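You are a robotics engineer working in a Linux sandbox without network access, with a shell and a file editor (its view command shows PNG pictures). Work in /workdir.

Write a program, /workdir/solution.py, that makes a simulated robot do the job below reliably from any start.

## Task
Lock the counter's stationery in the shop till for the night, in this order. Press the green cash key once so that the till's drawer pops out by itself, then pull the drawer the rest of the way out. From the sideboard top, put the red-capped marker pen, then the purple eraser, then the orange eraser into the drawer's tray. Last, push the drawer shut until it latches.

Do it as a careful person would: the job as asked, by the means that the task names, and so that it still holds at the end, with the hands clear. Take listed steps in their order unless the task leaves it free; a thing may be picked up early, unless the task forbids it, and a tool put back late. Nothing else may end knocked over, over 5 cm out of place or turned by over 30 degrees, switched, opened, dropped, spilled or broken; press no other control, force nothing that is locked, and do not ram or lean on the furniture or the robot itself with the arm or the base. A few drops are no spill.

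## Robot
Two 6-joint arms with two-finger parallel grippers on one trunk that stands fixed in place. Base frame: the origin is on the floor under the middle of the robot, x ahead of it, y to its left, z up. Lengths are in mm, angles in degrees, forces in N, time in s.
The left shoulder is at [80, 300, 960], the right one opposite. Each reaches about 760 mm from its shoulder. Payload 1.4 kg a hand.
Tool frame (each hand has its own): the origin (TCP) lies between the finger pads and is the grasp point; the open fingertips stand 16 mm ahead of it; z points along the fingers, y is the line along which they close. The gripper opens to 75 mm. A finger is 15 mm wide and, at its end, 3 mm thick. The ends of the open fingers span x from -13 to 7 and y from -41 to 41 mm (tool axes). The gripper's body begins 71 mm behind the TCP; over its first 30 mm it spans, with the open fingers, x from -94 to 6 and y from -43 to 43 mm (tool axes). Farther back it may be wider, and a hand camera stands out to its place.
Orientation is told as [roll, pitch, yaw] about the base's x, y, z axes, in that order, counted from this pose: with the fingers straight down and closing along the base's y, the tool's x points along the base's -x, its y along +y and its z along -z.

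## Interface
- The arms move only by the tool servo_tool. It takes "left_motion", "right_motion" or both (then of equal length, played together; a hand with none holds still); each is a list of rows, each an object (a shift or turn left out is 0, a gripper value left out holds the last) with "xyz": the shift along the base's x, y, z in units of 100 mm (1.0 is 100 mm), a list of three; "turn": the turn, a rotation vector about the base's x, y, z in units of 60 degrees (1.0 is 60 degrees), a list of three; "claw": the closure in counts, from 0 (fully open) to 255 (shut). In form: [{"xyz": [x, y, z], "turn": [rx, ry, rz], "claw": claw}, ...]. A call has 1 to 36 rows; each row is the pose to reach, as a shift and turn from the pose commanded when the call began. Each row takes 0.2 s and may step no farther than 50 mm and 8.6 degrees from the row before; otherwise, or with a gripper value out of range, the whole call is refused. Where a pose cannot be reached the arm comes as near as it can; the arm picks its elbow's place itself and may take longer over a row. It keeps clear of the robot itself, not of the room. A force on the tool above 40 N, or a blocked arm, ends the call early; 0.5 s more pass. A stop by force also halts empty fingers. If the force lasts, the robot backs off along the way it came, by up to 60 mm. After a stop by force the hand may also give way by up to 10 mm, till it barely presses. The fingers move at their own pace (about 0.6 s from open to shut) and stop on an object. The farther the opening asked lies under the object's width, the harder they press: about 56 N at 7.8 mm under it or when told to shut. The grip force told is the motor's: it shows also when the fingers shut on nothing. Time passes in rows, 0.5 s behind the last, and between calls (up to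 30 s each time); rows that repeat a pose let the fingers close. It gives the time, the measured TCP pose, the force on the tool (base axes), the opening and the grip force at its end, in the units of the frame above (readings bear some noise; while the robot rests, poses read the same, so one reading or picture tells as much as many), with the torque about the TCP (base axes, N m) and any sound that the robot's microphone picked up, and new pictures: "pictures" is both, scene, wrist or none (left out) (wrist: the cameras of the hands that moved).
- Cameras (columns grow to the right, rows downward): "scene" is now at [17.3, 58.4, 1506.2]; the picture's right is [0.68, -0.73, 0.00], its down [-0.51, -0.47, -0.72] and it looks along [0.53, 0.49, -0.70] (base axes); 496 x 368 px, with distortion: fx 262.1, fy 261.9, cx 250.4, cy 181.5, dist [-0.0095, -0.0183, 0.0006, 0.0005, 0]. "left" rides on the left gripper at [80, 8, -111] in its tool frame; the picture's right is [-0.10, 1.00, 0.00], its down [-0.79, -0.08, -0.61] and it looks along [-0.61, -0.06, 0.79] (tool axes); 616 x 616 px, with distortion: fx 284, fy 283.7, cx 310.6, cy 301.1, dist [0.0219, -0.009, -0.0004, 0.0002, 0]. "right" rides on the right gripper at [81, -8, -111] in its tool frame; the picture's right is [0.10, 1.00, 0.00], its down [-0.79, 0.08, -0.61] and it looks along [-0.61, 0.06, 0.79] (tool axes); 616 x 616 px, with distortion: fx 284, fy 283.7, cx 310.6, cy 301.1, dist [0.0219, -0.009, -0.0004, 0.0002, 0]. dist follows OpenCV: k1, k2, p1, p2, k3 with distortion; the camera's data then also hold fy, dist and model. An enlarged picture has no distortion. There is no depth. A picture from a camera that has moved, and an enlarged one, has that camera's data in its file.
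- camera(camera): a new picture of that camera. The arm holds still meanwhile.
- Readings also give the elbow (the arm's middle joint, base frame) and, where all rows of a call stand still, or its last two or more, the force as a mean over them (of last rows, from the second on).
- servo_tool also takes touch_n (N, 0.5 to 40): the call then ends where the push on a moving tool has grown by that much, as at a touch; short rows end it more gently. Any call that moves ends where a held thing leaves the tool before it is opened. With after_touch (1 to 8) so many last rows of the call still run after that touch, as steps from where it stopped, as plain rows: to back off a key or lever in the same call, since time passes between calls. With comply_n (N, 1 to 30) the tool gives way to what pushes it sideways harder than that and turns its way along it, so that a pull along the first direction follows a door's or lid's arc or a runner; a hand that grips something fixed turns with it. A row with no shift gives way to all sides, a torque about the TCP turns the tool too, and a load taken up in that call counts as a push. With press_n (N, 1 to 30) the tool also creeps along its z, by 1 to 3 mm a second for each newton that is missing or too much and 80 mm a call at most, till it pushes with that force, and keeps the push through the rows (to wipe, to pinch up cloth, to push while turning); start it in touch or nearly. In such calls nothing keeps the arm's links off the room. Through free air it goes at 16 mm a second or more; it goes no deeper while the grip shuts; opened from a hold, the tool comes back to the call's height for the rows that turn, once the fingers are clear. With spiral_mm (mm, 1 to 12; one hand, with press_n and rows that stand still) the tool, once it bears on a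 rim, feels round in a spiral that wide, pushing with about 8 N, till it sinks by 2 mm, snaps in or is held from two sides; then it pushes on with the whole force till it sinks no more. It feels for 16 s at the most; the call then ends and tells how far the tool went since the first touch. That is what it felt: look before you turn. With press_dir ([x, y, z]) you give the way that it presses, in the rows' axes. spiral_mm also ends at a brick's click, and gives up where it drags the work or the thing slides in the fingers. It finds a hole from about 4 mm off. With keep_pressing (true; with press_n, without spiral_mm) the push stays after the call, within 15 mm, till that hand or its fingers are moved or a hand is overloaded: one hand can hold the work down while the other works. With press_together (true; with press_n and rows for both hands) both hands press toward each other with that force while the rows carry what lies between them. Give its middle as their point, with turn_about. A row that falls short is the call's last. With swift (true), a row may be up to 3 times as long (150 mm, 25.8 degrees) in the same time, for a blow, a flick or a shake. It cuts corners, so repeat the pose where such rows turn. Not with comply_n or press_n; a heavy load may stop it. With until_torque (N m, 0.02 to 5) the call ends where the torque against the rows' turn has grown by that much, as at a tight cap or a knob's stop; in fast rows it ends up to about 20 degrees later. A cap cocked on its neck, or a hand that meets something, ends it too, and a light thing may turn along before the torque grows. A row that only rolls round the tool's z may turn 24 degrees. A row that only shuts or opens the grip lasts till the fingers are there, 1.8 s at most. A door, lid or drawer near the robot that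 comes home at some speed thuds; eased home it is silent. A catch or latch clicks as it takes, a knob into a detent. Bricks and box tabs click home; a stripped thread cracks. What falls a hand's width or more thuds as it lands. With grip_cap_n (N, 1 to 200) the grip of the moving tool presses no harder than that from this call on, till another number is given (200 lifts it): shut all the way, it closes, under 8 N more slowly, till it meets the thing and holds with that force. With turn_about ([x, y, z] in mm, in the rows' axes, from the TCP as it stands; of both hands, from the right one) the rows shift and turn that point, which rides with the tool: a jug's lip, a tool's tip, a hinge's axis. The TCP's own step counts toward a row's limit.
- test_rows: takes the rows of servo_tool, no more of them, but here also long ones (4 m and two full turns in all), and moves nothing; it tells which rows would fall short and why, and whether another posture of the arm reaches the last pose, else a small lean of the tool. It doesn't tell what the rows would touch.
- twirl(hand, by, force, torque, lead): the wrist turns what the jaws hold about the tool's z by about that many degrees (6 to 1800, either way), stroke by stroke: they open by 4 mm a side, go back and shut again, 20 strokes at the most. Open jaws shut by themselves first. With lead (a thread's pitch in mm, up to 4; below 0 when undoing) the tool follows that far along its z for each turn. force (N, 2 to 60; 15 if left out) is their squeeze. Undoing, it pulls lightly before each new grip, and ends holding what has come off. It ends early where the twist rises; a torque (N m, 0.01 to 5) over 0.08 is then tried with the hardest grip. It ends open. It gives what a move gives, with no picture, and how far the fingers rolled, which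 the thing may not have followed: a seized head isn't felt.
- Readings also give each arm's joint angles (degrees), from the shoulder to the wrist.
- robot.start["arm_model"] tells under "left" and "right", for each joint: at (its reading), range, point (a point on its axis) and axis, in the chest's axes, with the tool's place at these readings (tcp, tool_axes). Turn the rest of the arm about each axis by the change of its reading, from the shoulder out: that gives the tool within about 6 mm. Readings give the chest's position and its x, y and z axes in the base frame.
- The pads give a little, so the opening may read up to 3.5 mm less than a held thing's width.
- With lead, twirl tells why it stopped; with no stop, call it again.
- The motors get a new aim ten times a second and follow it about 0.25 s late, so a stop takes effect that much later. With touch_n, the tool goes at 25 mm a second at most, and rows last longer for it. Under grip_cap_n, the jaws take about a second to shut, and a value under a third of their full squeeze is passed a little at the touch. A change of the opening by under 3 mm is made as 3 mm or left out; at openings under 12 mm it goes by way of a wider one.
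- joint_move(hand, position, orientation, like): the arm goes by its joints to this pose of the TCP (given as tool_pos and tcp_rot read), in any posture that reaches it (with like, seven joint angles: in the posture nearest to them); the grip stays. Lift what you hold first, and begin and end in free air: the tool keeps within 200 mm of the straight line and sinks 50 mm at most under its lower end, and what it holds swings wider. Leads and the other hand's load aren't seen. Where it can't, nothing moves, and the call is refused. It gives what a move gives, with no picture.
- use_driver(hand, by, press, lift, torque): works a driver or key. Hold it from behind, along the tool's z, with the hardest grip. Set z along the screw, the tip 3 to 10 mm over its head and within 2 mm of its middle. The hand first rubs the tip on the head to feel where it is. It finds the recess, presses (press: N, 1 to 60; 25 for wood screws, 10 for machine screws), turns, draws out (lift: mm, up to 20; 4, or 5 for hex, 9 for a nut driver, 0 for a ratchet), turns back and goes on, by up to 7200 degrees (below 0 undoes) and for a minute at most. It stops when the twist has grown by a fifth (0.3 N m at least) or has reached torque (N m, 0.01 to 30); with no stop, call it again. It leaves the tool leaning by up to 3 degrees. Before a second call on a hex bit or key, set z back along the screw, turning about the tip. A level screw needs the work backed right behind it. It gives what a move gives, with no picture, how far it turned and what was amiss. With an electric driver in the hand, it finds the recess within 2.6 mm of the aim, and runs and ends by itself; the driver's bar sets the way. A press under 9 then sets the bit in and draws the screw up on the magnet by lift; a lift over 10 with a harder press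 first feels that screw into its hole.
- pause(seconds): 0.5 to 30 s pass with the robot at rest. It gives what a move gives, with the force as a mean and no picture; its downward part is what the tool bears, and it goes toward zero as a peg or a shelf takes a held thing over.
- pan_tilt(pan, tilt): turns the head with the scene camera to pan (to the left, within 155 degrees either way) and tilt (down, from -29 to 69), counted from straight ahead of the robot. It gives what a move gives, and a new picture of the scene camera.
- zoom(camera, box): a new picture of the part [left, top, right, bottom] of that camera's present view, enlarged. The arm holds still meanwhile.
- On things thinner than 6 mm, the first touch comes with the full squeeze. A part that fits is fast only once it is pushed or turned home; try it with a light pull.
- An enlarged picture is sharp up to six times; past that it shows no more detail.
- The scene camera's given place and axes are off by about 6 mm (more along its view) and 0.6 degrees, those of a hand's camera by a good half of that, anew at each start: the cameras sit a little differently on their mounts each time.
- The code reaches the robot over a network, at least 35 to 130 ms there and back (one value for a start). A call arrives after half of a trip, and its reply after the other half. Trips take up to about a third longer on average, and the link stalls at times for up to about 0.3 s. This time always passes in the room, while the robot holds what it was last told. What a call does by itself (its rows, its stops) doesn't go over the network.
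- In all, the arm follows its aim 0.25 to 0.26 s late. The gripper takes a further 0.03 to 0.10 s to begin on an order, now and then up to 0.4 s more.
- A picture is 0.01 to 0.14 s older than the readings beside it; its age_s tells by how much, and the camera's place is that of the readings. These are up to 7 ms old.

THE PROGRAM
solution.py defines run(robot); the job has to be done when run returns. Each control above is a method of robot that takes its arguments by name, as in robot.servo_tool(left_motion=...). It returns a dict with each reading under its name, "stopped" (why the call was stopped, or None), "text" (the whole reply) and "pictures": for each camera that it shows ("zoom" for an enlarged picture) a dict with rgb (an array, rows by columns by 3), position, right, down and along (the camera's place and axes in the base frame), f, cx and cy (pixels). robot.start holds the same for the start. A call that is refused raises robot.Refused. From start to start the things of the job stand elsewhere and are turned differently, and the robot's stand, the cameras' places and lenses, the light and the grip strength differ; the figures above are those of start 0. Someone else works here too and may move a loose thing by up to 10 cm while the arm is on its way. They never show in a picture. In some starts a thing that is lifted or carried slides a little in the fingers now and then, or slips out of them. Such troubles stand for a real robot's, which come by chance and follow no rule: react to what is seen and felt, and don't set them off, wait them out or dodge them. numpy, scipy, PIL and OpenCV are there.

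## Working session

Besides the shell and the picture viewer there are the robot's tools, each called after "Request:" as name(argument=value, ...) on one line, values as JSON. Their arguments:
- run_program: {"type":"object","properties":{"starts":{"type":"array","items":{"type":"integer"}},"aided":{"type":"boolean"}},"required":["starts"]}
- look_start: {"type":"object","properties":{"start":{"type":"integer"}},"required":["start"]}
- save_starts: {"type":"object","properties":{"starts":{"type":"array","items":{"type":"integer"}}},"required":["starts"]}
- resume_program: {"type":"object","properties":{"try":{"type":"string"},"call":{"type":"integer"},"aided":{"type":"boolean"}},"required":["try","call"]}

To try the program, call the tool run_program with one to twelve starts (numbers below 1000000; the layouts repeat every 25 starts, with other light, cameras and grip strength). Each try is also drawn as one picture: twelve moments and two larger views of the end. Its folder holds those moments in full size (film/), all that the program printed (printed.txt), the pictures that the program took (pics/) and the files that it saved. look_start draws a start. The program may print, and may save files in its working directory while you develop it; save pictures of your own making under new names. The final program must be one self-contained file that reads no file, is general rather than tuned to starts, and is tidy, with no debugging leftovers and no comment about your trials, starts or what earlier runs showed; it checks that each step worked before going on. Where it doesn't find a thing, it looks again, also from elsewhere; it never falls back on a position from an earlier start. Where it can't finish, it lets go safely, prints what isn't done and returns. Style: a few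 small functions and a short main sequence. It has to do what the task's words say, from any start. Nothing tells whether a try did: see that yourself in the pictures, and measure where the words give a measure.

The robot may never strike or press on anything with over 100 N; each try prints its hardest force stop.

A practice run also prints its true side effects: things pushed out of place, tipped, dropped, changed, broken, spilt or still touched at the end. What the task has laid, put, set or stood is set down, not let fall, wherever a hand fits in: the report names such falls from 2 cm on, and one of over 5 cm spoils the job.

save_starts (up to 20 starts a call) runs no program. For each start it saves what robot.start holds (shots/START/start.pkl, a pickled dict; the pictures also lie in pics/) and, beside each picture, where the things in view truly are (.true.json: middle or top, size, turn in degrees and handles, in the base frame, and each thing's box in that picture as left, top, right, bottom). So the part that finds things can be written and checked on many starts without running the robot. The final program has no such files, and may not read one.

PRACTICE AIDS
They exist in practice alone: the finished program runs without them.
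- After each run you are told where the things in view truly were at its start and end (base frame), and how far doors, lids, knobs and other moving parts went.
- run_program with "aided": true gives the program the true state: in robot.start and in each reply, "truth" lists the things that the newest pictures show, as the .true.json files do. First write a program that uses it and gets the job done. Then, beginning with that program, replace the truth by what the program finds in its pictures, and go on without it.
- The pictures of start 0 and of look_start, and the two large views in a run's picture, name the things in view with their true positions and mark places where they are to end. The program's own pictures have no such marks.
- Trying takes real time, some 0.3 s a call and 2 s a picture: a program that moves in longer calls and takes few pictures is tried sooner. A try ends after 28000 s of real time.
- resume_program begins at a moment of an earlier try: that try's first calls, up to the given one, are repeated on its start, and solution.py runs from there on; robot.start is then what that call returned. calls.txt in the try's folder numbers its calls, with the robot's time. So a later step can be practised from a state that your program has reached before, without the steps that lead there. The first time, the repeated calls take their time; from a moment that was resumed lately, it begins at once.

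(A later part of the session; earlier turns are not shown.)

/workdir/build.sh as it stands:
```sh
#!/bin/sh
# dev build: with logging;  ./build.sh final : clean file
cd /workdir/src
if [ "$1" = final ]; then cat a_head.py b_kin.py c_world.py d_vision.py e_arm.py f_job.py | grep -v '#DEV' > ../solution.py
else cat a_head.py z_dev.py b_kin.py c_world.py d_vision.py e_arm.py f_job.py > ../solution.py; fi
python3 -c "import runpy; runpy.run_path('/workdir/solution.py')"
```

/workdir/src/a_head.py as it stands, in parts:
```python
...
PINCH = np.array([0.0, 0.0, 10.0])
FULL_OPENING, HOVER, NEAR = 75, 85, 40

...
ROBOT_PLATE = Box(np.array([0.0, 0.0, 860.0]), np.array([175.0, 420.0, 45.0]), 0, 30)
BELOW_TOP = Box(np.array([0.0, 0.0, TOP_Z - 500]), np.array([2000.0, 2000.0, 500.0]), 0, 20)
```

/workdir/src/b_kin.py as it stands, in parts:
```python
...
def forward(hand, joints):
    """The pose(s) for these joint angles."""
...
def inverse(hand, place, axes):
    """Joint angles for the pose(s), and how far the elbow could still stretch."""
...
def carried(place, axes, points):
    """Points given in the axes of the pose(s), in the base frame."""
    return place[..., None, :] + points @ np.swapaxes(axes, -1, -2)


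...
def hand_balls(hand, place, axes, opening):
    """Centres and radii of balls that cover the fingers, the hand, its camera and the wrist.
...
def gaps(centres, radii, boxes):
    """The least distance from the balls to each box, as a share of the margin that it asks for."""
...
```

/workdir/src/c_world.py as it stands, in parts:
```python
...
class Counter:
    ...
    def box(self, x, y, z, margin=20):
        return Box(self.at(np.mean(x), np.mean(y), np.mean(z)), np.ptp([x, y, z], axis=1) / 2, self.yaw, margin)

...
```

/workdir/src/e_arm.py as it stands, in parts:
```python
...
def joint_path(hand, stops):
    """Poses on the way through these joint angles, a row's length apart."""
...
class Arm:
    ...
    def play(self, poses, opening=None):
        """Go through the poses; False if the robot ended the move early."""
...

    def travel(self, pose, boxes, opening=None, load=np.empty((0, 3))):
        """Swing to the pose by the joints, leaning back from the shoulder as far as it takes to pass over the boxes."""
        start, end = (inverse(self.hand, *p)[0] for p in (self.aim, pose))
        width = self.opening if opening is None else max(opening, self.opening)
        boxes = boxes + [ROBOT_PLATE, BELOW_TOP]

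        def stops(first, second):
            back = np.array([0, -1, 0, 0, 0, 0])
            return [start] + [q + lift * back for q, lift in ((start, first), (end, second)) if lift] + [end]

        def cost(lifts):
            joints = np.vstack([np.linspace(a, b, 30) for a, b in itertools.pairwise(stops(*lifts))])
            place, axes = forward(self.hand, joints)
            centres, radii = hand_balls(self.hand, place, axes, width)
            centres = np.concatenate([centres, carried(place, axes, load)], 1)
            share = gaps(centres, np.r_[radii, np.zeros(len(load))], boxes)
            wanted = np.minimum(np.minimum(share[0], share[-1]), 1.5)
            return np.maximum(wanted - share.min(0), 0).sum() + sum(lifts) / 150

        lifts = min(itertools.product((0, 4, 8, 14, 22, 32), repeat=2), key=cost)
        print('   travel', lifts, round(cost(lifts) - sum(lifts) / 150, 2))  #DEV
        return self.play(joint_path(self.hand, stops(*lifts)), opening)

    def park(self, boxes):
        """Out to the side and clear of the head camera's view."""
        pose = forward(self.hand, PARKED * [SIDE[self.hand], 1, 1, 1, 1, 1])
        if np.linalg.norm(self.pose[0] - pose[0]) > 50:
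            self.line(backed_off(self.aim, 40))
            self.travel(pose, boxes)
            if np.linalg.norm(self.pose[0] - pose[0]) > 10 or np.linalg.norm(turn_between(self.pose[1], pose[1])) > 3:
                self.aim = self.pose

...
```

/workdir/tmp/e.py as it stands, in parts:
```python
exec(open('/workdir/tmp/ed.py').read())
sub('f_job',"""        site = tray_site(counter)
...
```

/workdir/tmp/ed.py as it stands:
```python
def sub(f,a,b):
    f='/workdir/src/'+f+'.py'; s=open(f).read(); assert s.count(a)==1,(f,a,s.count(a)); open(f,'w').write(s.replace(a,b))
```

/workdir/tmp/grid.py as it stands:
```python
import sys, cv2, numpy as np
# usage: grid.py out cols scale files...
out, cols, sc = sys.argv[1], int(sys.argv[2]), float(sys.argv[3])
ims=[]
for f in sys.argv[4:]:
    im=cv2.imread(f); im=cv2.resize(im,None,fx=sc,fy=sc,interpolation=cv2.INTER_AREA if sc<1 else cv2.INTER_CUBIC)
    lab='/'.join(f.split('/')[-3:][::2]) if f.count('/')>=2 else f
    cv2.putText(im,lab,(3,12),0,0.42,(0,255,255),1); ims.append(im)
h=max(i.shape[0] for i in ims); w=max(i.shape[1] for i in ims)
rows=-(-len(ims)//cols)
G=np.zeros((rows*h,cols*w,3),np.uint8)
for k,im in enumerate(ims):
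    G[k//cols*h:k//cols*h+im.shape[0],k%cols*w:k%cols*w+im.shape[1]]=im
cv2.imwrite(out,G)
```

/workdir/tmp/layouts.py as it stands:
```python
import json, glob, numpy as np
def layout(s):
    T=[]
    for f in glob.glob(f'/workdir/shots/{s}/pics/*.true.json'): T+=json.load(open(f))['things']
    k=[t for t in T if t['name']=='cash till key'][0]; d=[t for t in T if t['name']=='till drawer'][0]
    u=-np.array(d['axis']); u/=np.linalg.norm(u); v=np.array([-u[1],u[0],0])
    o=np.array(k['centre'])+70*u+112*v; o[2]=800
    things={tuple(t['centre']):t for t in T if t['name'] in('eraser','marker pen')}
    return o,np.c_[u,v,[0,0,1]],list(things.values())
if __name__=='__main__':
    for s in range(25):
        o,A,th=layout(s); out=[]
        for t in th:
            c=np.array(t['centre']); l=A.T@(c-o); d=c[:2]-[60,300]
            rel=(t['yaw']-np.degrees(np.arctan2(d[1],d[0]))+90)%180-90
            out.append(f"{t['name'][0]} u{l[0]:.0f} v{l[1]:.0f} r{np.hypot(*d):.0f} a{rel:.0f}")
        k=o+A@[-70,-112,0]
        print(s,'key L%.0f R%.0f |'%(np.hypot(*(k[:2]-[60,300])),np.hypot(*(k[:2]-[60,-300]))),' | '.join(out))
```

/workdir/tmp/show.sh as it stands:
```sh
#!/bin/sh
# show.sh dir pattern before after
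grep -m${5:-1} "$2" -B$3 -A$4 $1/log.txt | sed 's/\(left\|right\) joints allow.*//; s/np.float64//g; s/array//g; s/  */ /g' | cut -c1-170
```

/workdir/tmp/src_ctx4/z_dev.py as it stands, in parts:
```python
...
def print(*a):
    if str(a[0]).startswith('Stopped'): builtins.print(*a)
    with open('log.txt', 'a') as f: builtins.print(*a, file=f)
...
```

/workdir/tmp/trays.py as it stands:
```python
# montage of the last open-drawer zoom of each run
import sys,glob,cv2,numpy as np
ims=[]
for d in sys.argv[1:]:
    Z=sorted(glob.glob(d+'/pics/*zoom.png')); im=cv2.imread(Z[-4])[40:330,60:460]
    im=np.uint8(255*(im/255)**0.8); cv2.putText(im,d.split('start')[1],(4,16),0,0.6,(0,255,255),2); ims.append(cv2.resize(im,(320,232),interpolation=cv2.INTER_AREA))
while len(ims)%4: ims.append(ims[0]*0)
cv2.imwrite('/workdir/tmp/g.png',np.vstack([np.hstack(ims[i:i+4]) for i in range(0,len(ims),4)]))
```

```bash
cd /workdir && cat > tmp/e1.py <<'E'
exec(open('/workdir/tmp/ed.py').read())
s=open('/workdir/src/e_arm.py').read()
a=s.index("    def travel(self"); b=s.index("    def park(self")
new='''    def travel(self, pose, boxes, opening=None, load=np.empty((0, 3))):
        """Swing to the pose by the joints, leaning back from the shoulder at both ends to pass well over the boxes."""
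        start, end = (inverse(self.hand, *p)[0] for p in (self.aim, pose))
        width = self.opening if opening is None else max(opening, self.opening)
        boxes = [box._replace(margin=SWING_ROOM) for box in boxes + [ROBOT_PLATE, BELOW_TOP]]

        def stops(lifts):
            return [start, start - [0, lifts[0], 0, 0, 0, 0], end - [0, lifts[1], 0, 0, 0, 0], end]

        def room(first, last):
            place, axes = forward(self.hand, np.linspace(first, last, 40))
            centres, radii = hand_balls(self.hand, place, axes, width)
            centres = np.concatenate([centres, carried(place, axes, load)], 1)
            return gaps(centres, np.r_[radii, np.zeros(len(load))], boxes)

        def cost(lifts):
            rising, swinging, sinking = (room(*pair) for pair in itertools.pairwise(stops(lifts)))
            lacks = 1 - swinging, np.minimum(rising[0], 0.5) - rising, np.minimum(sinking[-1], 0.5) - sinking
            return np.maximum(np.max(lacks, axis=1), 0).sum() + sum(lifts) / 100

        lifts = min(itertools.product((0, 3, 6, 10, 15, 22, 32), repeat=2), key=cost)
        print('   travel', lifts, round(cost(lifts) - sum(lifts) / 100, 2))  #DEV
        return self.play(joint_path(self.hand, stops(lifts)), opening)

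'''
open('/workdir/src/e_arm.py','w').write(s[:a]+new+s[b:])
sub('a_head',"FULL_OPENING, HOVER, NEAR = 75, 85, 40","FULL_OPENING, HOVER, NEAR, SWING_ROOM = 75, 85, 40, 60")
E
python3 tmp/e1.py && ./build.sh && cat tmp/plantest.py
```

```text
import sys,time; sys.path.insert(0,'/workdir/tmp')
exec(''.join(open(f'/workdir/src/{n}.py').read() for n in('a_head','b_kin','c_world')))
from layouts import layout
np.set_printoptions(suppress=True,precision=0,linewidth=200)
def world(s):
    o,A,th=layout(s); c=Counter(o,np.degrees(np.arctan2(A[1,0],A[0,0])))
    c.clutter=[c.box((16,184),(268,520),(0,77)),c.box((80,120),(320,460),(0,102)),c.box((-20,24),(379,407),(0,48)),c.box((-132,-108),(348,372),(0,2),4)]
    k=1
    for t in th:
        if t['name']=='eraser': T=list(THINGS)[k]; k+=1
        else: T='marker pen'
        c.things[T]=Box(np.array(t['centre']),np.array(THINGS[T].size)/2,t['yaw'],10)
    return c
if __name__=='__main__':
  q=np.array([20,30,70,40,25,60.]); print(inverse('left',*forward('left',q)))
  for s in map(int,sys.argv[2:]) if sys.argv[2:] else range(25):
    c=world(s); t0=time.time()
    if sys.argv[1]=='till':
        a,pa=plan_press(c); c.drawer=102; b,_=plan_pull(c,40); c.drawer=150; d,_=plan_push(c)
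        print(s,*[f'| {p.hand[0]} {p.cost:.1f} {p.values}' for p in(a,b,d)],inverse(a.hand,*pa)[1].round(),f'{time.time()-t0:.1f}s')
    else:
        c.drawer=150
        for T in THINGS:
            if T not in c.things: continue
            t0=time.time(); p=plan_carry(c,T,tray_site(c),[]); g=grasp_on(c.things[T],*p.values[:5]); v=p.values.copy(); v[3]*=10
            print(s,T[:3],p.hand[0],f'{p.cost:.1f} take {taking_cost(p.hand,c.things[T],g,c.everything(T)):.1f} w{g.width:.0f} skew {wrap(v[0]-c.things[T].yaw,90):.0f}',v,f'{time.time()-t0:.1f}s')
            c.stowed.add(T); c.things[T]=Box(c.at(*p.values[5:7],TRAY_FLOOR+THINGS[T].size[2]/2),np.array(THINGS[T].size)/2,p.values[7]+90*(g.width>50),10)
```

Request:
run_program(starts=[608,600,615,620,624,612])

```text
start 608: the program ran to its end; ended at 426 s after 246 calls; force stops 0; side effects: none; picture: runs/021_start608/film.png
truly, at the start (base frame, mm): cash till key middle [610.0, -432.0, 934.0], slid to -0.0 (shut 0.0, open 4.0); till drawer middle [626.0, -320.0, 832.0], slid to 0.0 (shut 0.0, open 150.0); marker pen middle [586.0, 81.0, 808.0], turned -24.0 degrees; eraser middle [508.0, -56.0, 806.0], turned -83.0 degrees; eraser middle [686.0, -110.0, 806.0], turned -161.0 degrees; floral cotton square middle [672.0, 437.0, 801.0], its own corners [[522.0, 592.0, 801.0], [518.0, 310.0, 803.0], [804.0, 294.0, 801.0], [810.0, 577.0, 803.0]], 100% lying open; coin middle [560.0, 40.0, 801.0], turned -90.0 degrees; bag of carded red buttons middle [520.0, -825.0, 765.0], turned -86.0 degrees; top sideboard drawer middle [632.0, 160.0, 630.0], slid to 0.0 (shut 0.0, open 308.0); cash box key middle [689.0, 69.0, 836.0], turned to 0.0 degrees (shut 0.0, open 90.0); bag of carded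 blue buttons middle [455.0, -925.0, 765.0], turned -95.0 degrees; cash box lid middle [778.0, 70.0, 876.0], turned to -0.0 degrees (shut 0.0, open 105.0)
truly, at the end (base frame, mm): cash till key middle [610.0, -432.0, 934.0], slid to -0.0 (shut 0.0, open 4.0); till drawer middle [626.0, -320.0, 832.0], slid to -0.0 (shut 0.0, open 150.0); marker pen middle [554.0, -357.0, 825.0], turned -94.0 degrees; eraser middle [584.0, -401.0, 822.0], turned -88.0 degrees; eraser middle [583.0, -236.0, 822.0], turned -80.0 degrees
truly, parts that move: cash till key slides from 0 (shut) to 4 (open) mm: -0 at the start, -0 to 4 on the way, -0 at the end; till drawer slides from 0 (shut) to 150 (open) mm: 0 at the start, 0 to 150 on the way, -0 at the end; top sideboard drawer slides from 0 (shut) to 308 (open) mm: 0 at the start, 0 to 0 on the way, 0 at the end; cash box key turns from 0 (shut) to 90 (open) degrees: 0 at the start, 0 to 0 on the way, 0 at the end; cash box lid turns from 0 (shut) to 105 (open) degrees: -0 at the start, -0 to -0 on the way, -0 at the end; clear till key slides from 0 (shut) to 4 (open) mm: -0 at the start, -0 to -0 on the way, -0 at the end; one pound fifty till key slides from 0 (shut) to 4 (open) mm: -0 at the start, -0 to -0 on the way, -0 at the end; fifty pence till key slides from 0 (shut) to 4 (open) mm: -0 at the start, -0 to -0 on the way, -0 at the end

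start 600: the program ran to its end; ended at 274 s after 190 calls; force stops 0; side effects: none; picture: runs/021_start600/film.png
truly, at the start (base frame, mm): cash till key middle [666.0, 267.0, 934.0], slid to -0.0 (shut 0.0, open 4.0); till drawer middle [598.0, 357.0, 832.0], slid to 0.0 (shut 0.0, open 150.0); eraser middle [476.0, 540.0, 806.0], turned -100.0 degrees; twenty pence till key middle [508.0, 426.0, 934.0], slid to -0.0 (shut 0.0, open 4.0); fifty pence till key middle [547.0, 386.0, 934.0], slid to -0.0 (shut 0.0, open 4.0); one pound fifty till key middle [587.0, 346.0, 934.0], slid to -0.0 (shut 0.0, open 4.0); clear till key middle [626.0, 307.0, 934.0], slid to -0.0 (shut 0.0, open 4.0); shop till middle [636.0, 396.0, 902.0], turned -45.0 degrees
truly, at the end (base frame, mm): cash till key middle [666.0, 267.0, 934.0], slid to -0.0 (shut 0.0, open 4.0); till drawer middle [598.0, 358.0, 832.0], slid to -0.0 (shut 0.0, open 150.0); marker pen middle [549.0, 301.0, 824.0], turned 131.0 degrees; till coin tray top [557.0, 316.0, 816.0], turned -45.0 degrees; eraser middle [562.0, 331.0, 822.0], turned 134.0 degrees
truly, parts that move: cash till key slides from 0 (shut) to 4 (open) mm: -0 at the start, -0 to 3.4 on the way, -0 at the end; till drawer slides from 0 (shut) to 150 (open) mm: 0 at the start, 0 to 150 on the way, -0 at the end; twenty pence till key slides from 0 (shut) to 4 (open) mm: -0 at the start, -0 to -0 on the way, -0 at the end; fifty pence till key slides from 0 (shut) to 4 (open) mm: -0 at the start, -0 to -0 on the way, -0 at the end; one pound fifty till key slides from 0 (shut) to 4 (open) mm: -0 at the start, -0 to -0 on the way, -0 at the end; clear till key slides from 0 (shut) to 4 (open) mm: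 -0 at the start, -0 to -0 on the way, -0 at the end; cash box lid turns from 0 (shut) to 105 (open) degrees: -0 at the start, -0 to -0 on the way, -0 at the end; cash box key turns from 0 (shut) to 90 (open) degrees: 0 at the start, 0 to 0 on the way, 0 at the end

start 615: the program ran to its end; ended at 326 s after 215 calls; force stops 0; side effects: none; picture: runs/021_start615/film.png
truly, at the start (base frame, mm): cash till key middle [737.0, 197.0, 934.0], slid to -0.0 (shut 0.0, open 4.0); till drawer middle [669.0, 287.0, 832.0], slid to 0.0 (shut 0.0, open 150.0); marker pen middle [397.0, 466.0, 809.0], turned -112.0 degrees; till coin tray top [627.0, 245.0, 816.0], turned -45.0 degrees; eraser middle [479.0, 400.0, 806.0], turned -137.0 degrees; eraser middle [558.0, 482.0, 806.0], turned 117.0 degrees; twenty pence till key middle [578.0, 355.0, 934.0], slid to -0.0 (shut 0.0, open 4.0); coin middle [368.0, 495.0, 801.0], turned -45.0 degrees; fifty pence till key middle [618.0, 315.0, 934.0], slid to -0.0 (shut 0.0, open 4.0); one pound fifty till key middle [658.0, 276.0, 934.0], slid to -0.0 (shut 0.0, open 4.0); clear till key middle [697.0, 236.0, 934.0], slid to -0.0 (shut 0.0, open 4.0); shop till middle [707.0, 325.0, 902.0], turned -45.0 degrees; cash box lid middle [500.0, 670.0, 876.0], turned to -0.0 degrees (shut 0.0, open 105.0); cash box middle [502.0, 672.0, 826.0], turned -45.0 degrees; top sideboard drawer middle [334.0, 631.0, 630.0], slid to 0.0 (shut 0.0, open 308.0)
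truly, at the end (base frame, mm): cash till key middle [737.0, 197.0, 934.0], slid to -0.0 (shut 0.0, open 4.0); till drawer middle [669.0, 287.0, 832.0], slid to -0.0 (shut 0.0, open 150.0); marker pen middle [592.0, 263.0, 825.0], turned 129.0 degrees; till coin tray top [627.0, 245.0, 816.0], turned -45.0 degrees; eraser middle [624.0, 280.0, 822.0], turned 130.0 degrees
truly, parts that move: cash till key slides from 0 (shut) to 4 (open) mm: -0 at the start, -0 to 3.5 on the way, -0 at the end; till drawer slides from 0 (shut) to 150 (open) mm: 0 at the start, 0 to 150 on the way, -0 at the end; twenty pence till key slides from 0 (shut) to 4 (open) mm: -0 at the start, -0 to -0 on the way, -0 at the end; fifty pence till key slides from 0 (shut) to 4 (open) mm: -0 at the start, -0 to -0 on the way, -0 at the end; one pound fifty till key slides from 0 (shut) to 4 (open) mm: -0 at the start, -0 to -0 on the way, -0 at the end; clear till key slides from 0 (shut) to 4 (open) mm: -0 at the start, -0 to -0 on the way, -0 at the end; cash box lid turns from 0 (shut) to 105 (open) degrees: -0 at the start, -0 to -0 on the way, -0 at the end; top sideboard drawer slides from 0 (shut) to 308 (open) mm: 0 at the start, 0 to 0 on the way, 0 at the end

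start 620: the program ran to its end; ended at 257 s after 182 calls; force stops 0; side effects: none; picture: runs/021_start620/film.png
truly, at the start (base frame, mm): cash till key middle [666.0, 267.0, 934.0], slid to -0.0 (shut 0.0, open 4.0); till drawer middle [598.0, 357.0, 832.0], slid to 0.0 (shut 0.0, open 150.0); till coin tray top [556.0, 316.0, 816.0], turned -45.0 degrees; eraser middle [380.0, 525.0, 806.0], turned -160.0 degrees; eraser middle [527.0, 595.0, 806.0], turned 21.0 degrees; twenty pence till key middle [508.0, 426.0, 934.0], slid to -0.0 (shut 0.0, open 4.0); fifty pence till key middle [547.0, 386.0, 934.0], slid to -0.0 (shut 0.0, open 4.0); one pound fifty till key middle [587.0, 346.0, 934.0], slid to -0.0 (shut 0.0, open 4.0); clear till key middle [626.0, 307.0, 934.0], slid to -0.0 (shut 0.0, open 4.0); shop till middle [636.0, 396.0, 902.0], turned -45.0 degrees
truly, at the end (base frame, mm): cash till key middle [666.0, 267.0, 934.0], slid to -0.0 (shut 0.0, open 4.0); till drawer middle [598.0, 358.0, 832.0], slid to -0.0 (shut 0.0, open 150.0); marker pen middle [539.0, 311.0, 825.0], turned 132.0 degrees; till coin tray top [557.0, 316.0, 816.0], turned -45.0 degrees; eraser middle [481.0, 383.0, 822.0], turned 51.0 degrees
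truly, parts that move: cash till key slides from 0 (shut) to 4 (open) mm: -0 at the start, -0 to 4 on the way, -0 at the end; till drawer slides from 0 (shut) to 150 (open) mm: 0 at the start, 0 to 150 on the way, -0 at the end; twenty pence till key slides from 0 (shut) to 4 (open) mm: -0 at the start, -0 to -0 on the way, -0 at the end; fifty pence till key slides from 0 (shut) to 4 (open) mm: -0 at the start, -0 to -0 on the way, -0 at the end; one pound fifty till key slides from 0 (shut) to 4 (open) mm: -0 at the start, -0 to -0 on the way, -0 at the end; clear till key slides from 0 (shut) to 4 (open) mm: -0 at the start, -0 to -0 on the way, -0 at the end; cash box lid turns from 0 (shut) to 105 (open) degrees: -0 at the start, -0 to -0 on the way, -0 at the end; cash box key turns from 0 (shut) to 90 (open) degrees: 0 at the start, 0 to 0 on the way, 0 at the end

start 624: the program ran to its end; ended at 315 s after 216 calls; force stops 0; side effects: none; picture: runs/021_start624/film.png
truly, at the start (base frame, mm): cash till key middle [666.0, 267.0, 934.0], slid to -0.0 (shut 0.0, open 4.0); till drawer middle [598.0, 357.0, 832.0], slid to 0.0 (shut 0.0, open 150.0); eraser middle [379.0, 564.0, 806.0], turned -148.0 degrees; eraser middle [532.0, 610.0, 806.0], turned -164.0 degrees; twenty pence till key middle [508.0, 426.0, 934.0], slid to -0.0 (shut 0.0, open 4.0); fifty pence till key middle [547.0, 386.0, 934.0], slid to -0.0 (shut 0.0, open 4.0); one pound fifty till key middle [587.0, 346.0, 934.0], slid to -0.0 (shut 0.0, open 4.0); clear till key middle [626.0, 307.0, 934.0], slid to -0.0 (shut 0.0, open 4.0); shop till middle [636.0, 396.0, 902.0], turned -45.0 degrees
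truly, at the end (base frame, mm): cash till key middle [666.0, 267.0, 934.0], slid to -0.0 (shut 0.0, open 4.0); till drawer middle [598.0, 358.0, 832.0], slid to -0.0 (shut 0.0, open 150.0); marker pen middle [509.0, 343.0, 825.0], turned 134.0 degrees; till coin tray top [557.0, 316.0, 816.0], turned -45.0 degrees; eraser middle [597.0, 251.0, 822.0], turned 141.0 degrees
truly, parts that move: cash till key slides from 0 (shut) to 4 (open) mm: -0 at the start, -0 to 4 on the way, -0 at the end; till drawer slides from 0 (shut) to 150 (open) mm: 0 at the start, 0 to 150 on the way, -0 at the end; twenty pence till key slides from 0 (shut) to 4 (open) mm: -0 at the start, -0 to -0 on the way, -0 at the end; fifty pence till key slides from 0 (shut) to 4 (open) mm: -0 at the start, -0 to -0 on the way, -0 at the end; one pound fifty till key slides from 0 (shut) to 4 (open) mm: -0 at the start, -0 to -0 on the way, -0 at the end; clear till key slides from 0 (shut) to 4 (open) mm: -0 at the start, -0 to -0 on the way, -0 at the end; cash box lid turns from 0 (shut) to 105 (open) degrees: -0 at the start, -0 to -0 on the way, -0 at the end; cash box key turns from 0 (shut) to 90 (open) degrees: 0 at the start, 0 to 0 on the way, 0 at the end

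start 612: the program ran to its end; ended at 315 s after 188 calls; force stops 0; side effects: none; picture: runs/021_start612/film.png
truly, at the start (base frame, mm): cash till key middle [710.0, -232.0, 934.0], slid to -0.0 (shut 0.0, open 4.0); till drawer middle [726.0, -120.0, 832.0], slid to 0.0 (shut 0.0, open 150.0); marker pen middle [640.0, 254.0, 809.0], turned -121.0 degrees; eraser middle [631.0, 130.0, 806.0], turned -165.0 degrees; eraser middle [716.0, 150.0, 806.0], turned 88.0 degrees; coin middle [660.0, 240.0, 801.0], turned -90.0 degrees; clear till key middle [710.0, -176.0, 934.0], slid to -0.0 (shut 0.0, open 4.0); one pound fifty till key middle [710.0, -120.0, 934.0], slid to -0.0 (shut 0.0, open 4.0); fifty pence till key middle [710.0, -64.0, 934.0], slid to -0.0 (shut 0.0, open 4.0); bag of carded red buttons middle [620.0, -625.0, 765.0], turned -86.0 degrees; top sideboard drawer middle [732.0, 360.0, 630.0], slid to 0.0 (shut 0.0, open 308.0); twenty pence till key middle [710.0, -8.0, 934.0], slid to -0.0 (shut 0.0, open 4.0)
truly, at the end (base frame, mm): cash till key middle [710.0, -232.0, 934.0], slid to -0.0 (shut 0.0, open 4.0); till drawer middle [726.0, -120.0, 832.0], slid to -0.0 (shut 0.0, open 150.0); marker pen middle [661.0, -73.0, 825.0], turned 90.0 degrees; eraser middle [688.0, -66.0, 822.0], turned 91.0 degrees
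truly, parts that move: cash till key slides from 0 (shut) to 4 (open) mm: -0 at the start, -0 to 4 on the way, -0 at the end; till drawer slides from 0 (shut) to 150 (open) mm: 0 at the start, 0 to 150 on the way, -0 at the end; clear till key slides from 0 (shut) to 4 (open) mm: -0 at the start, -0 to -0 on the way, -0 at the end; one pound fifty till key slides from 0 (shut) to 4 (open) mm: -0 at the start, -0 to -0 on the way, -0 at the end; fifty pence till key slides from 0 (shut) to 4 (open) mm: -0 at the start, -0 to -0 on the way, -0 at the end; top sideboard drawer slides from 0 (shut) to 308 (open) mm: 0 at the start, 0 to 0 on the way, 0 at the end; twenty pence till key slides from 0 (shut) to 4 (open) mm: -0 at the start, -0 to -0 on the way, -0 at the end; cash box key turns from 0 (shut) to 90 (open) degrees: 0 at the start, 0 to 0 on the way, 0 at the end
```

```bash
cd /workdir; python3 tmp/summ.py runs/021_* runs/019_start{501,603,604,614,617,622,623} | cut -c1-200; grep -h "travel" runs/021_*/log.txt | sort | uniq -c | sort -rn | head -40; python3 tmp/trays.py runs/021_* runs/019_start{501,603,604,614,617,622,623}
```

```text
021_start600 D0 274s key c0.7 e(-2,-2,-5)s0.9 pr1T D103 PULL w16 D150
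 mar l c1.3 h99>-46 t7>7 NONE40 D150 d(176,400)z9 s0.9
 mar l c1.3 h98>-52 t12>12 e(-1,-15,3)s0.9 t0 w16 L-3 D144 d(-1,-5)z25 s0.7
 pur l c4.2 h87>-45 t5>9 det3.1 e(-5,-12,0)s1.0 t4 w21 L1 D144 d(-2,-7)z22 s0.9
 ora l c3.7 h73>43 t45>36 e(-6,-11,-2)s0.9 t1 w61 L-2 D142 d(2,-2)z22 s0.9
 PUSH -0T D0
021_start608 D-1 426s key c0.6 e(6,-1,10)s1.0 pr-2T D101 PULL w16 D149
 mar r c4.1 h-11>-94 t47>46 det2.7 e(1,16,21)s0.9 t-5 w15 L-15 D149 d(-0,12)z25 s0.8
 pur r c3.3 h6>0 t26>28 e(0,16,8)s1.0 t8 w0 D149 d(74,268)z6 s0.9
 pur r c5.2 h97>-93 t-8>2 det2.0 e(1,-5,-0)s0.7 t1 w21 L-3 D149 d(104,302)z6 s0.9
 pur r c2.1 h134>90 t-9>4 e(-9,5,2)s0.9 t2 w21 L0 D146 d(5,3)z22 s0.9
 ora r c9.7 h-0>91 t51>43 det9.5 e(4,14,10)s0.8 t3 w22 L-2 D144 d(12,1)z22 s0.9
 PUSH 4T D-1
021_start612 D-1 314s key c0.9 e(-0,-8,6)s0.9 pr-3T D102 PULL w16 D150
 mar l c2.9 h55>-91 t45>48 e(8,4,-3)s0.9 t2 w16 L4 D149 d(4,-2)z25 s0.9
 pur l c4.7 h15>-27 t35>49 det6.3 e(7,2,-2)s0.8 t2 w21 L6 D149 d(2,-4)z22 s0.9
 ora l c5.6 h-2>0 t50>44 det9.9 e(4,2,-0)s0.9 t0 w61 L0 D147 d(-1,-4)z22 s0.9
 PUSH 0T D-1
021_start615 D0 326s key c1.3 e(12,11,10)s0.6 | c1.3 e(-5,16,4)s0.9 pr-1T D102 PULL w16 D150
 mar l c1.3 h68>-53 t15>15 e(-8,0,1)s0.9 t1 w15 L-1 D143 d(12,20)z25 s0.9
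 pur l c3.3 h-47>40 t38>38 e(7,-16,4)s0.6 t-4 w61 L1 D140 d(-5,-2)z22 s0.9
 ora l c7.8 h97>-50 t5>13 det5.4 e(-14,-0,-1)s0.9 t13 w0 D140 d(173,262)z6 s0.9
 ora l c2.8 h-62>-52 t22>12 e(0,-13,5)s0.7 t-4 w21 L-3 D140 d(7,4)z22 s0.9
 PUSH 11T D-1
021_start620 D-1 256s key c0.7 e(8,11,4)s0.9 | c0.7 e(3,1,4)s0.9 pr2T D102 PULL w16 D149
 mar l c1.3 h45>-51 t12>12 e(-9,7,2)s0.9 t1 w16 L-2 D143 d(5,9)z25 s0.8
 pur l c1.2 h21>45 t23>24 e(-5,4,1)s0.9 t1 w21 L1 D143 d(0,-0)z22 s0.9
 ora l c10.4 h44>47 t34>32 det9.1 e(-1,7,1)s0.9 t4 w21 L-0 D141 d(-5,-2)z22 s0.8
 PUSH 3T D-1
021_start624 D0 314s key c0.7 e(4,0,8)s0.9 pr-2T D102 PULL w16 D150
 mar l c1.5 h-50>-45 t6>5 e(-8,3,3)s0.9 t1 w16 L-2 D150 d(5,6)z25 s0.9
 pur l c0.9 h32>-39 t24>22 e(-7,5,7)s0.9 t-4 w21 L-2 D150 d(4,8)z22 s0.9
 ora l c17.1 h41>-47 t26>13 det15.0 e(-2,3,6)s0.9 t-2 w21 L-1 D150 d(115,268)z6 s0.9
 ora l c2.1 h62>-38 t23>14 e(-8,3,7)s0.9 t-4 w21 L-4 D150 d(5,9)z22 s0.7
 PUSH 4T D0
019_start501 D0 312s key c1.2 e(-2,-9,-3)s0.5 pr11T D103 PULL w16 D151
 mar l c1.3 h-43>-52 t14>15 e(-2,6,4)s0.9 t-3 w16 L-1 D146 d(0,-0)z25 s0.7
 pur l c1.5 h-5>-42 t31>31 e(-0,-3,5)s0.9 t-2 w21 L1 D147 d(-2,-7)z22 s0.9
 ora l c4.6 h15>-48 t47>28 det2.5 e(3,-5,5)s0.8 t2 w21 L0 D147 d(95,301)z6 s0.8
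 ora l c1.9 h56>-46 t20>13 e(8,-6,6)s0.9 t-4 w21 L-1 D147 d(-2,-31)z22 s0.7
 PUSH -5T D0
019_start603 D0 287s key c1.2 e(-1,-15,15)s0.6 | c1.2 e(2,-6,18)s1.0 pr-2T D103 PULL w16 D151
 mar l c1.5 h28>-53 t35>35 e(-5,6,14)s0.9 t-4 w15 L-2 D147 d(-5,5)z25 s0.5
 pur l c1.7 h-48>-41 t32>32 e(-6,18,-4)s0.6 t5 w21 L12 D147 d(7,3)z22 s0.9
 ora l c10.0 h-34>46 t32>28 det9.6 e(5,13,6)s0.8 t18 w61 D147 d(207,180)z6 s0.9
 ora l c0.4 h-23>45 t26>24 e(-2,13,3)s0.8 t0 w21 L6 D145 d(8,9)z22 s0.8
 PUSH 6T D0
019_start604 D0 288s key c0.7 e(4,7,5)s0.9 pr2T D103 PULL w16 D152
 mar l c3.4 h93>-97 t31>32 e(-3,-7,1)s0.9 t1 w15 L1 D151 d(8,10)z25 s0.9
 pur l c2.3 h-39>-7 t44>39 NONE40 D151 d(109,343)z6 s1.0
 pur l c1.8 h-48>-10 t34>35 e(-7,-20,-5)s0.8 t4 w21 L9 D148 d(0,5)z22 s0.9
 ora l c3.2 h38>-21 t48>40 e(-3,-12,2)s0.9 t3 w21 L6 D148 d(1,7)z22 s0.8
 PUSH 11T D0
019_start614 D-1 338s key c0.9 e(1,-2,16)s0.9 pr-4T D102 PULL w16 D150
 mar l c2.9 h44>-92 t45>48 e(2,1,9)s0.9 t-1 w15 L6 D145 d(2,4)z25 s0.7
 pur l c5.3 h-61>-20 t41>47 det7.7 e(14,0,24)s0.8 t-10 w21 L6 D145 d(13,3)z22 s0.9
 ora l c10.0 h-42>-89 t53>39 det13.7 NONE40 D145 d(210,216)z6 s0.9
 ora l c11.6 h-33>-89 t53>38 det15.2 NONE40 t-0 w21 L5 D139 d(17,-1)z22 s0.9
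 PUSH 3T D-1
019_start617 D0 289s key c0.7 e(3,9,4)s0.9 pr0T D102 PULL w16 D150
 mar l c2.6 h-16>-95 t43>44 e(-2,-1,-1)s0.9 t0 w15 L5 D150 d(0,4)z25 s0.8
 pur r c3.8 h13>-1 t49>39 e(-4,6,5)s0.9 t1 w61 L-1 D147 d(0,2)z22 s1.0
 ora l c4.8 h-20>-88 t46>31 det5.2 e(2,1,-2)s0.9 t2 w21 L2 D147 d(3,7)z22 s0.9
 PUSH -3T D0
019_start622 D-1 281s key c8.6 e(8,3,-6)s0.8 pr-1T D102 PULL w16 D150
 mar l c1.4 h98>-52 t31>31 e(-13,-1,-2)s0.9 t3 w16 L0 D150 d(3,6)z25 s0.9
 pur l c2.5 h-65>-44 t42>48 e(-9,-12,-3)s0.6 t1 w21 L-2 D150 d(-1,-2)z22 s0.9
 ora l c4.4 h-49>41 t45>42 det4.5 e(-5,-9,-6)s0.8 t-0 w61 tr!0.22 L4 D147 d(2,-10)z22 s0.9
 PUSH 8T D-1
019_start623 D1 296s key c0.5 e(-2,-13,-2)s0.9 | c0.5 e(-1,-4,-2)s0.9 pr3T D104 PULL w16 D152
 mar l c1.9 h4>-96 t44>45 e(-11,-11,3)s0.9 t2 w18 L5 D147 d(4,-4)z25 s0.9
 pur r c1.8 h47>-2 t37>32 e(-4,2,-4)s0.8 t8 w21 L-1 D145 d(-4,2)z22 s0.9
 ora l c5.3 h-27>-4 t46>46 det6.5 e(-12,-6,7)s0.9 t1 w62 L2 D145 d(-1,4)z22 s0.9
 PUSH 4T D1
     35    travel (0, 0) 0.0
     13    travel (3, 0) 0.0
     11    travel (0, 6) 0.0
      8    travel (0, 15) 0.0
      7    travel (10, 0) 0.0
      5    travel (6, 0) 0.0
      4    travel (22, 6) 0.0
      4    travel (15, 0) 0.0
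      3    travel (22, 10) 0.0
      2    travel (15, 6) 0.0
      2    travel (10, 22) 0.0
      2    travel (0, 3) 0.0
      2    travel (0, 10) 0.0
      1    travel (6, 3) 0.0
      1    travel (6, 22) 0.0
      1    travel (6, 0) 0.04
      1    travel (6, 0) 0.02
      1    travel (3, 6) 0.0
      1    travel (3, 3) 0.0
      1    travel (22, 15) 0.04
      1    travel (22, 10) 0.07
      1    travel (22, 10) 0.01
      1    travel (22, 0) 0.0
      1    travel (15, 22) 0.01
      1    travel (15, 22) 0.0
      1    travel (15, 15) 0.0
      1    travel (10, 10) 0.0
      1    travel (10, 0) 0.02
      1    travel (0, 15) 0.06
      1    travel (0, 15) 0.01
      1    travel (0, 10) 0.02
```

View /workdir/tmp/g.png

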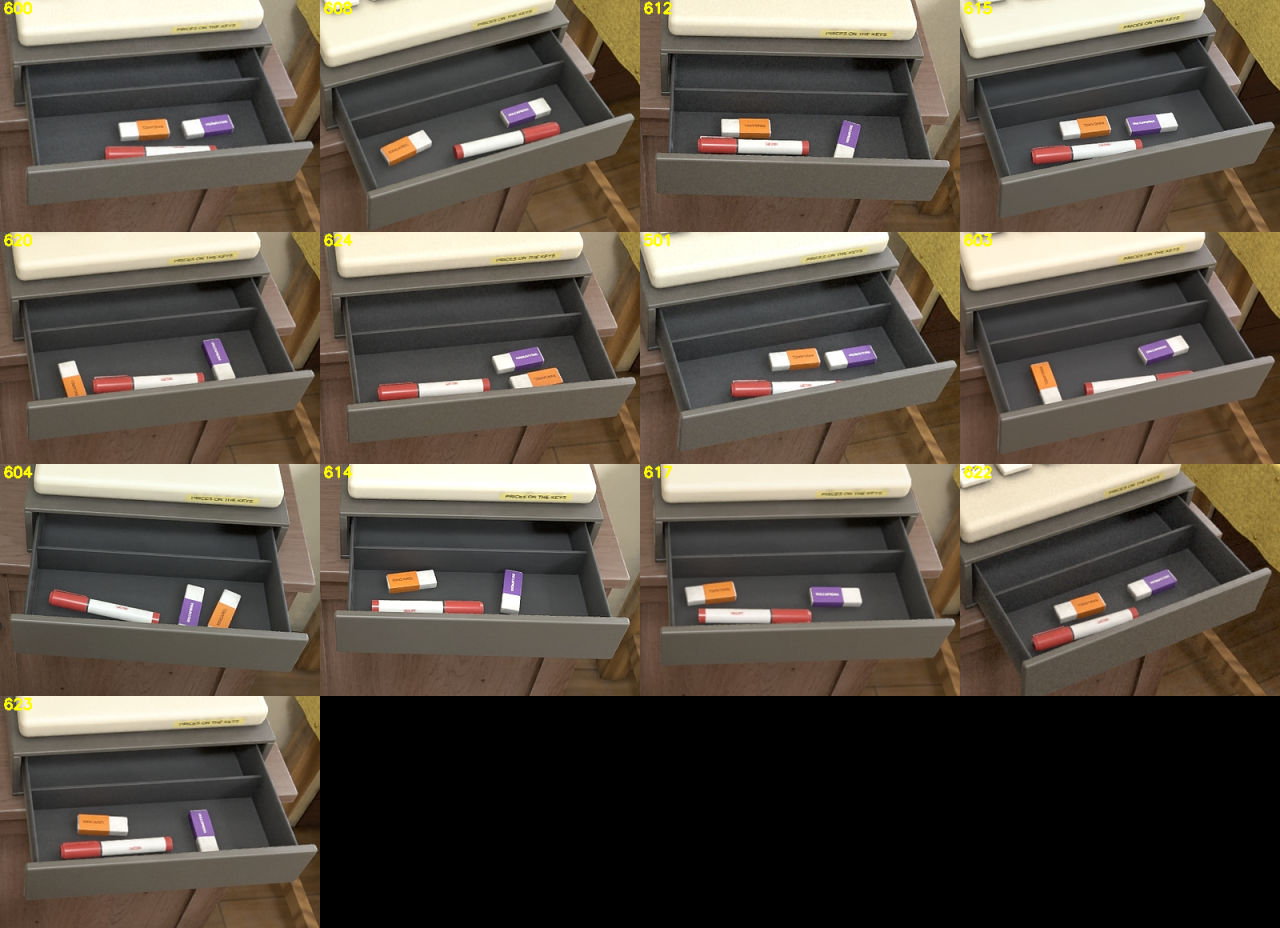

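```bash
cd /workdir && tmp/show.sh runs/019_start614 "CARRY orange" 0 14 2; ls runs/019_start614/pics | grep left.png | tail -5; P=runs/019_start614/pics; python3 tmp/grid.py tmp/g.png 4 0.55 $(ls $P/*left.png | tail -4); tmp/show.sh runs/019_start603 "CARRY orange" 0 26 1
```

```text
CARRY orange eraser Plan(cost=(10.036908962544318), hand='left', values=([ -42.3, 53.3, 16.4, -0.5, 35.5, -238.1, 69.1, -89.2, 39.3, 13.2]))
 detour Plan(cost=(13.67666510411726), hand='left', values=([ -42. , 53.4, 16.6, -0.4, 35.8, -145. , 329.5, -46.5, 49. , 3.1]))
 looks 2 [-20. 0. 0.]
 travel (0, 0) 0.0
 .228s l at [408. 702.5 959.1] err [-2.8 -1.3 2.1] 0.6 F [-5.4, -6.7, -3.2] w 61.9 
 .231s l at [700. 191.9 905.3] err [-1.1 2.3 5.4] 0.5 F [5.7, -1.3, 0.5] w 61.9 
 .232s l at [714. 189.6 927.6] err [-1.4 -0.2 3.9] 0.6 F [-14.9, 0.9, -0.8] w 61.9 
 close_in 85 (([ 7.8, -1.6, 21.4]), (-2.6), (0.79))
 .233s l at [739.2 183.4 884.5] err [0.3 1.3 6.7] 1.3 F [-14.8, 0.8, -0.5] w 61.9 
 close_in 40 None
 .235s l at [728.6 187.7 903.6] err [ -1.4 0.4 -12.9] 1.2 F [16.4, -2.8, -0.1] w 61.9 
 travel (0, 0) 0.0
 .240s l at [284.3 765.9 980.5] err [ 2.9 2. -6.8] 0.5 F [2.0, 4.3, 0.9] w 61.9 
 .244s l at [-145.2 564.7 1040.9] err [-0.4 2.6 -2.6] 0.6 F [-0.5, 0.7, -0.2] w 61.9 
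SURVEY drawer 145.0
--
CARRY orange eraser Plan(cost=(11.616948477415171), hand='left', values=([ -32.7, 52.9, 12.4, -0.6, 35.8, -237.6, 72.6, -88.6, 38. , 13.1]))
 detour Plan(cost=(15.200346561789626), hand='left', values=([ -32.4, 52.8, 12.2, -0.5, 35.6, -145. , 329.6, -24.3, 48.2, 2.8]))
 looks 2 [-20. 0. 0.]
 travel (0, 0) 0.0
 .264s l at [408.1 700.7 959.1] err [-2.2 -2. 1.5] 0.5 F [-5.0, -4.6, -1.5] w 67.0 
 .268s l at [697.2 189.1 903.6] err [-1.8 1.9 4.3] 0.8 F [-12.3, 1.6, 0.2] w 67.0 
 .268s l at [706.8 185.6 929.3] err [ 0. -0. 8.5] 1.0 F [-13.1, 1.1, -1.5] w 67.0 
 close_in 85 (([ 6.4, -2.4, 21.6]), (-1.5), (0.83))
 .270s l at [737.9 180.3 888.3] err [ 2.1 0. 10.9] 1.5 F [-15.4, 1.8, -1.4] w 67.0 
 close_in 40 None
 .271s l at [736.7 180.5 889.6] err [ 0.9 0.2 12.2] 1.3 F [-14.1, 1.9, -0.6] w 67.0 
 .272s l at [741.5 178.8 855.7] err [0.6 1.9 5.6] 0.6 F [-6.9, 0.7, 1.6] w 67.0 
 .272s l at [741.5 177.9 850.9] err [0.3 2.3 5. ] 0.5 F [-11.3, 2.0, 0.3] w 67.0 
 .273s l at [742.3 176.5 849.8] err [0.6 1.6 8.1] 0.6 F [-2.7, 0.7, 1.0] w 67.0 
 .274s l at [743.4 176.5 844.6] err [1.7 1.6 6.9] 0.6 F [6.6, -0.3, -0.1] w 67.0 
114_left.png
156_left.png
158_left.png
169_left.png
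171_left.png
CARRY orange eraser Plan(cost=(10.027172180081143), hand='left', values=([ -33.9, 32.2, 12.3, -0.2, 35.7, -260.7, 77.2, 46. , 27.7, 2.5]))
 detour Plan(cost=(9.554156144285042), hand='left', values=([ -34. , 32.5, 12.5, -0.2, 35.5, -100.4, 302.7, 4.2, 32.5, 1.1]))
 looks 1 [-20. -40. 0.]
 travel (0, 4) 0.0
 .194s l at [484.9 544.2 949.5] err [-2.2 1.8 5. ] 0.7 F [-3.3, -2.4, 0.5] w 61.1 
 .195s l at [532.4 471.2 907.1] err [-0.6 2.2 4. ] 0.6 F [1.4, 0.5, 1.7] w 61.1 
 .196s l at [526.8 487.9 904.3] err [-0.5 0.6 4.6] 0.8 F [-3.4, -3.0, 0.2] w 61.1 
 close_in 40 (([ 4.9, 13.4, 5.7]), (0.1), (0.76))
 .197s l at [558.9 522.6 913.2] err [1. 0.1 4.4] 0.8 F [-8.2, -4.6, -2.1] w 61.1 
 .198s l at [573.2 521.5 846.5] err [1.6 2.8 9.5] 1.0 F [-7.7, -1.9, 2.4] w 61.1 
 .199s l at [574.2 522.2 845.8] err [ 3.6 5.1 12.8] 1.6 F [5.5, 2.7, 5.1] w 61.1 
 .200s l at [574.5 522.6 844.8] err [ 3.9 5.5 15.8] 1.7 F [2.9, 1.2, 6.2] w 61.1 
 .201s l at [574.5 524.1 844.3] err [ 3.9 7. 19.3] 2.1 F [7.3, 3.0, 6.7] w 61.1 
 .201s l at [575.1 523.8 843.6] err [ 4.5 6.7 22.6] 2.2 F [0.6, 0.5, 7.0] w 61.1 
 .202s l at [575.1 524.8 843.1] err [ 4.5 7.7 26.1] 2.6 F [-1.9, -0.4, 8.1] w 61.1 
 touched 18.114709051079558 [ 3.5 6.1 18.1] width 61.1
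 .203s l at [575.2 524.6 843.2] err [ 4.6 7.5 26.2] 2.6 F [1.9, 0.8, 8.6] w 61.1 
 .204s l at [560.8 519.1 861.5] err [ -2.7 -1.8 -12.8] 1.2 F [0.8, 0.0, -3.8] w 61.1 
 .205s l at [556.6 521.5 903.3] err [ -0.5 -1.2 -10.4] 1.0 F [-4.6, -3.2, -2.7] w 61.1 
 travel (4, 0) 0.0
 .210s l at [ -65.4 650.3 1024.3] err [ 0.7 2.3 -2.9] 0.4 F [-2.1, 6.2, 3.7] w 61.1 
 .211s l at [-146.1 565. 1041.3] err [-1.3 2.9 -2.2] 0.7 F [-3.7, 3.7, 2.9] w 61.1 
SURVEY drawer 147.0
 seen marker pen [-285.2 -25.3 25. ] 127 0.51 base [521.8 102.9 825. ]
 seen purple eraser [-240.7 -76.1 22. ] -40 0.93 base [589.1 98.1 822. ]
 seen orange eraser [-53.5 256.9 6. ] 159 0.91 base [488.3 466.5 806. ]
CARRY orange eraser Plan(cost=(0.4214622569977575), hand='left', values=([ -23.2, 26.1, 1.3, 0. , 33.5, -262.6, 75.7, 44.6, 24.1, -0. ]))
```

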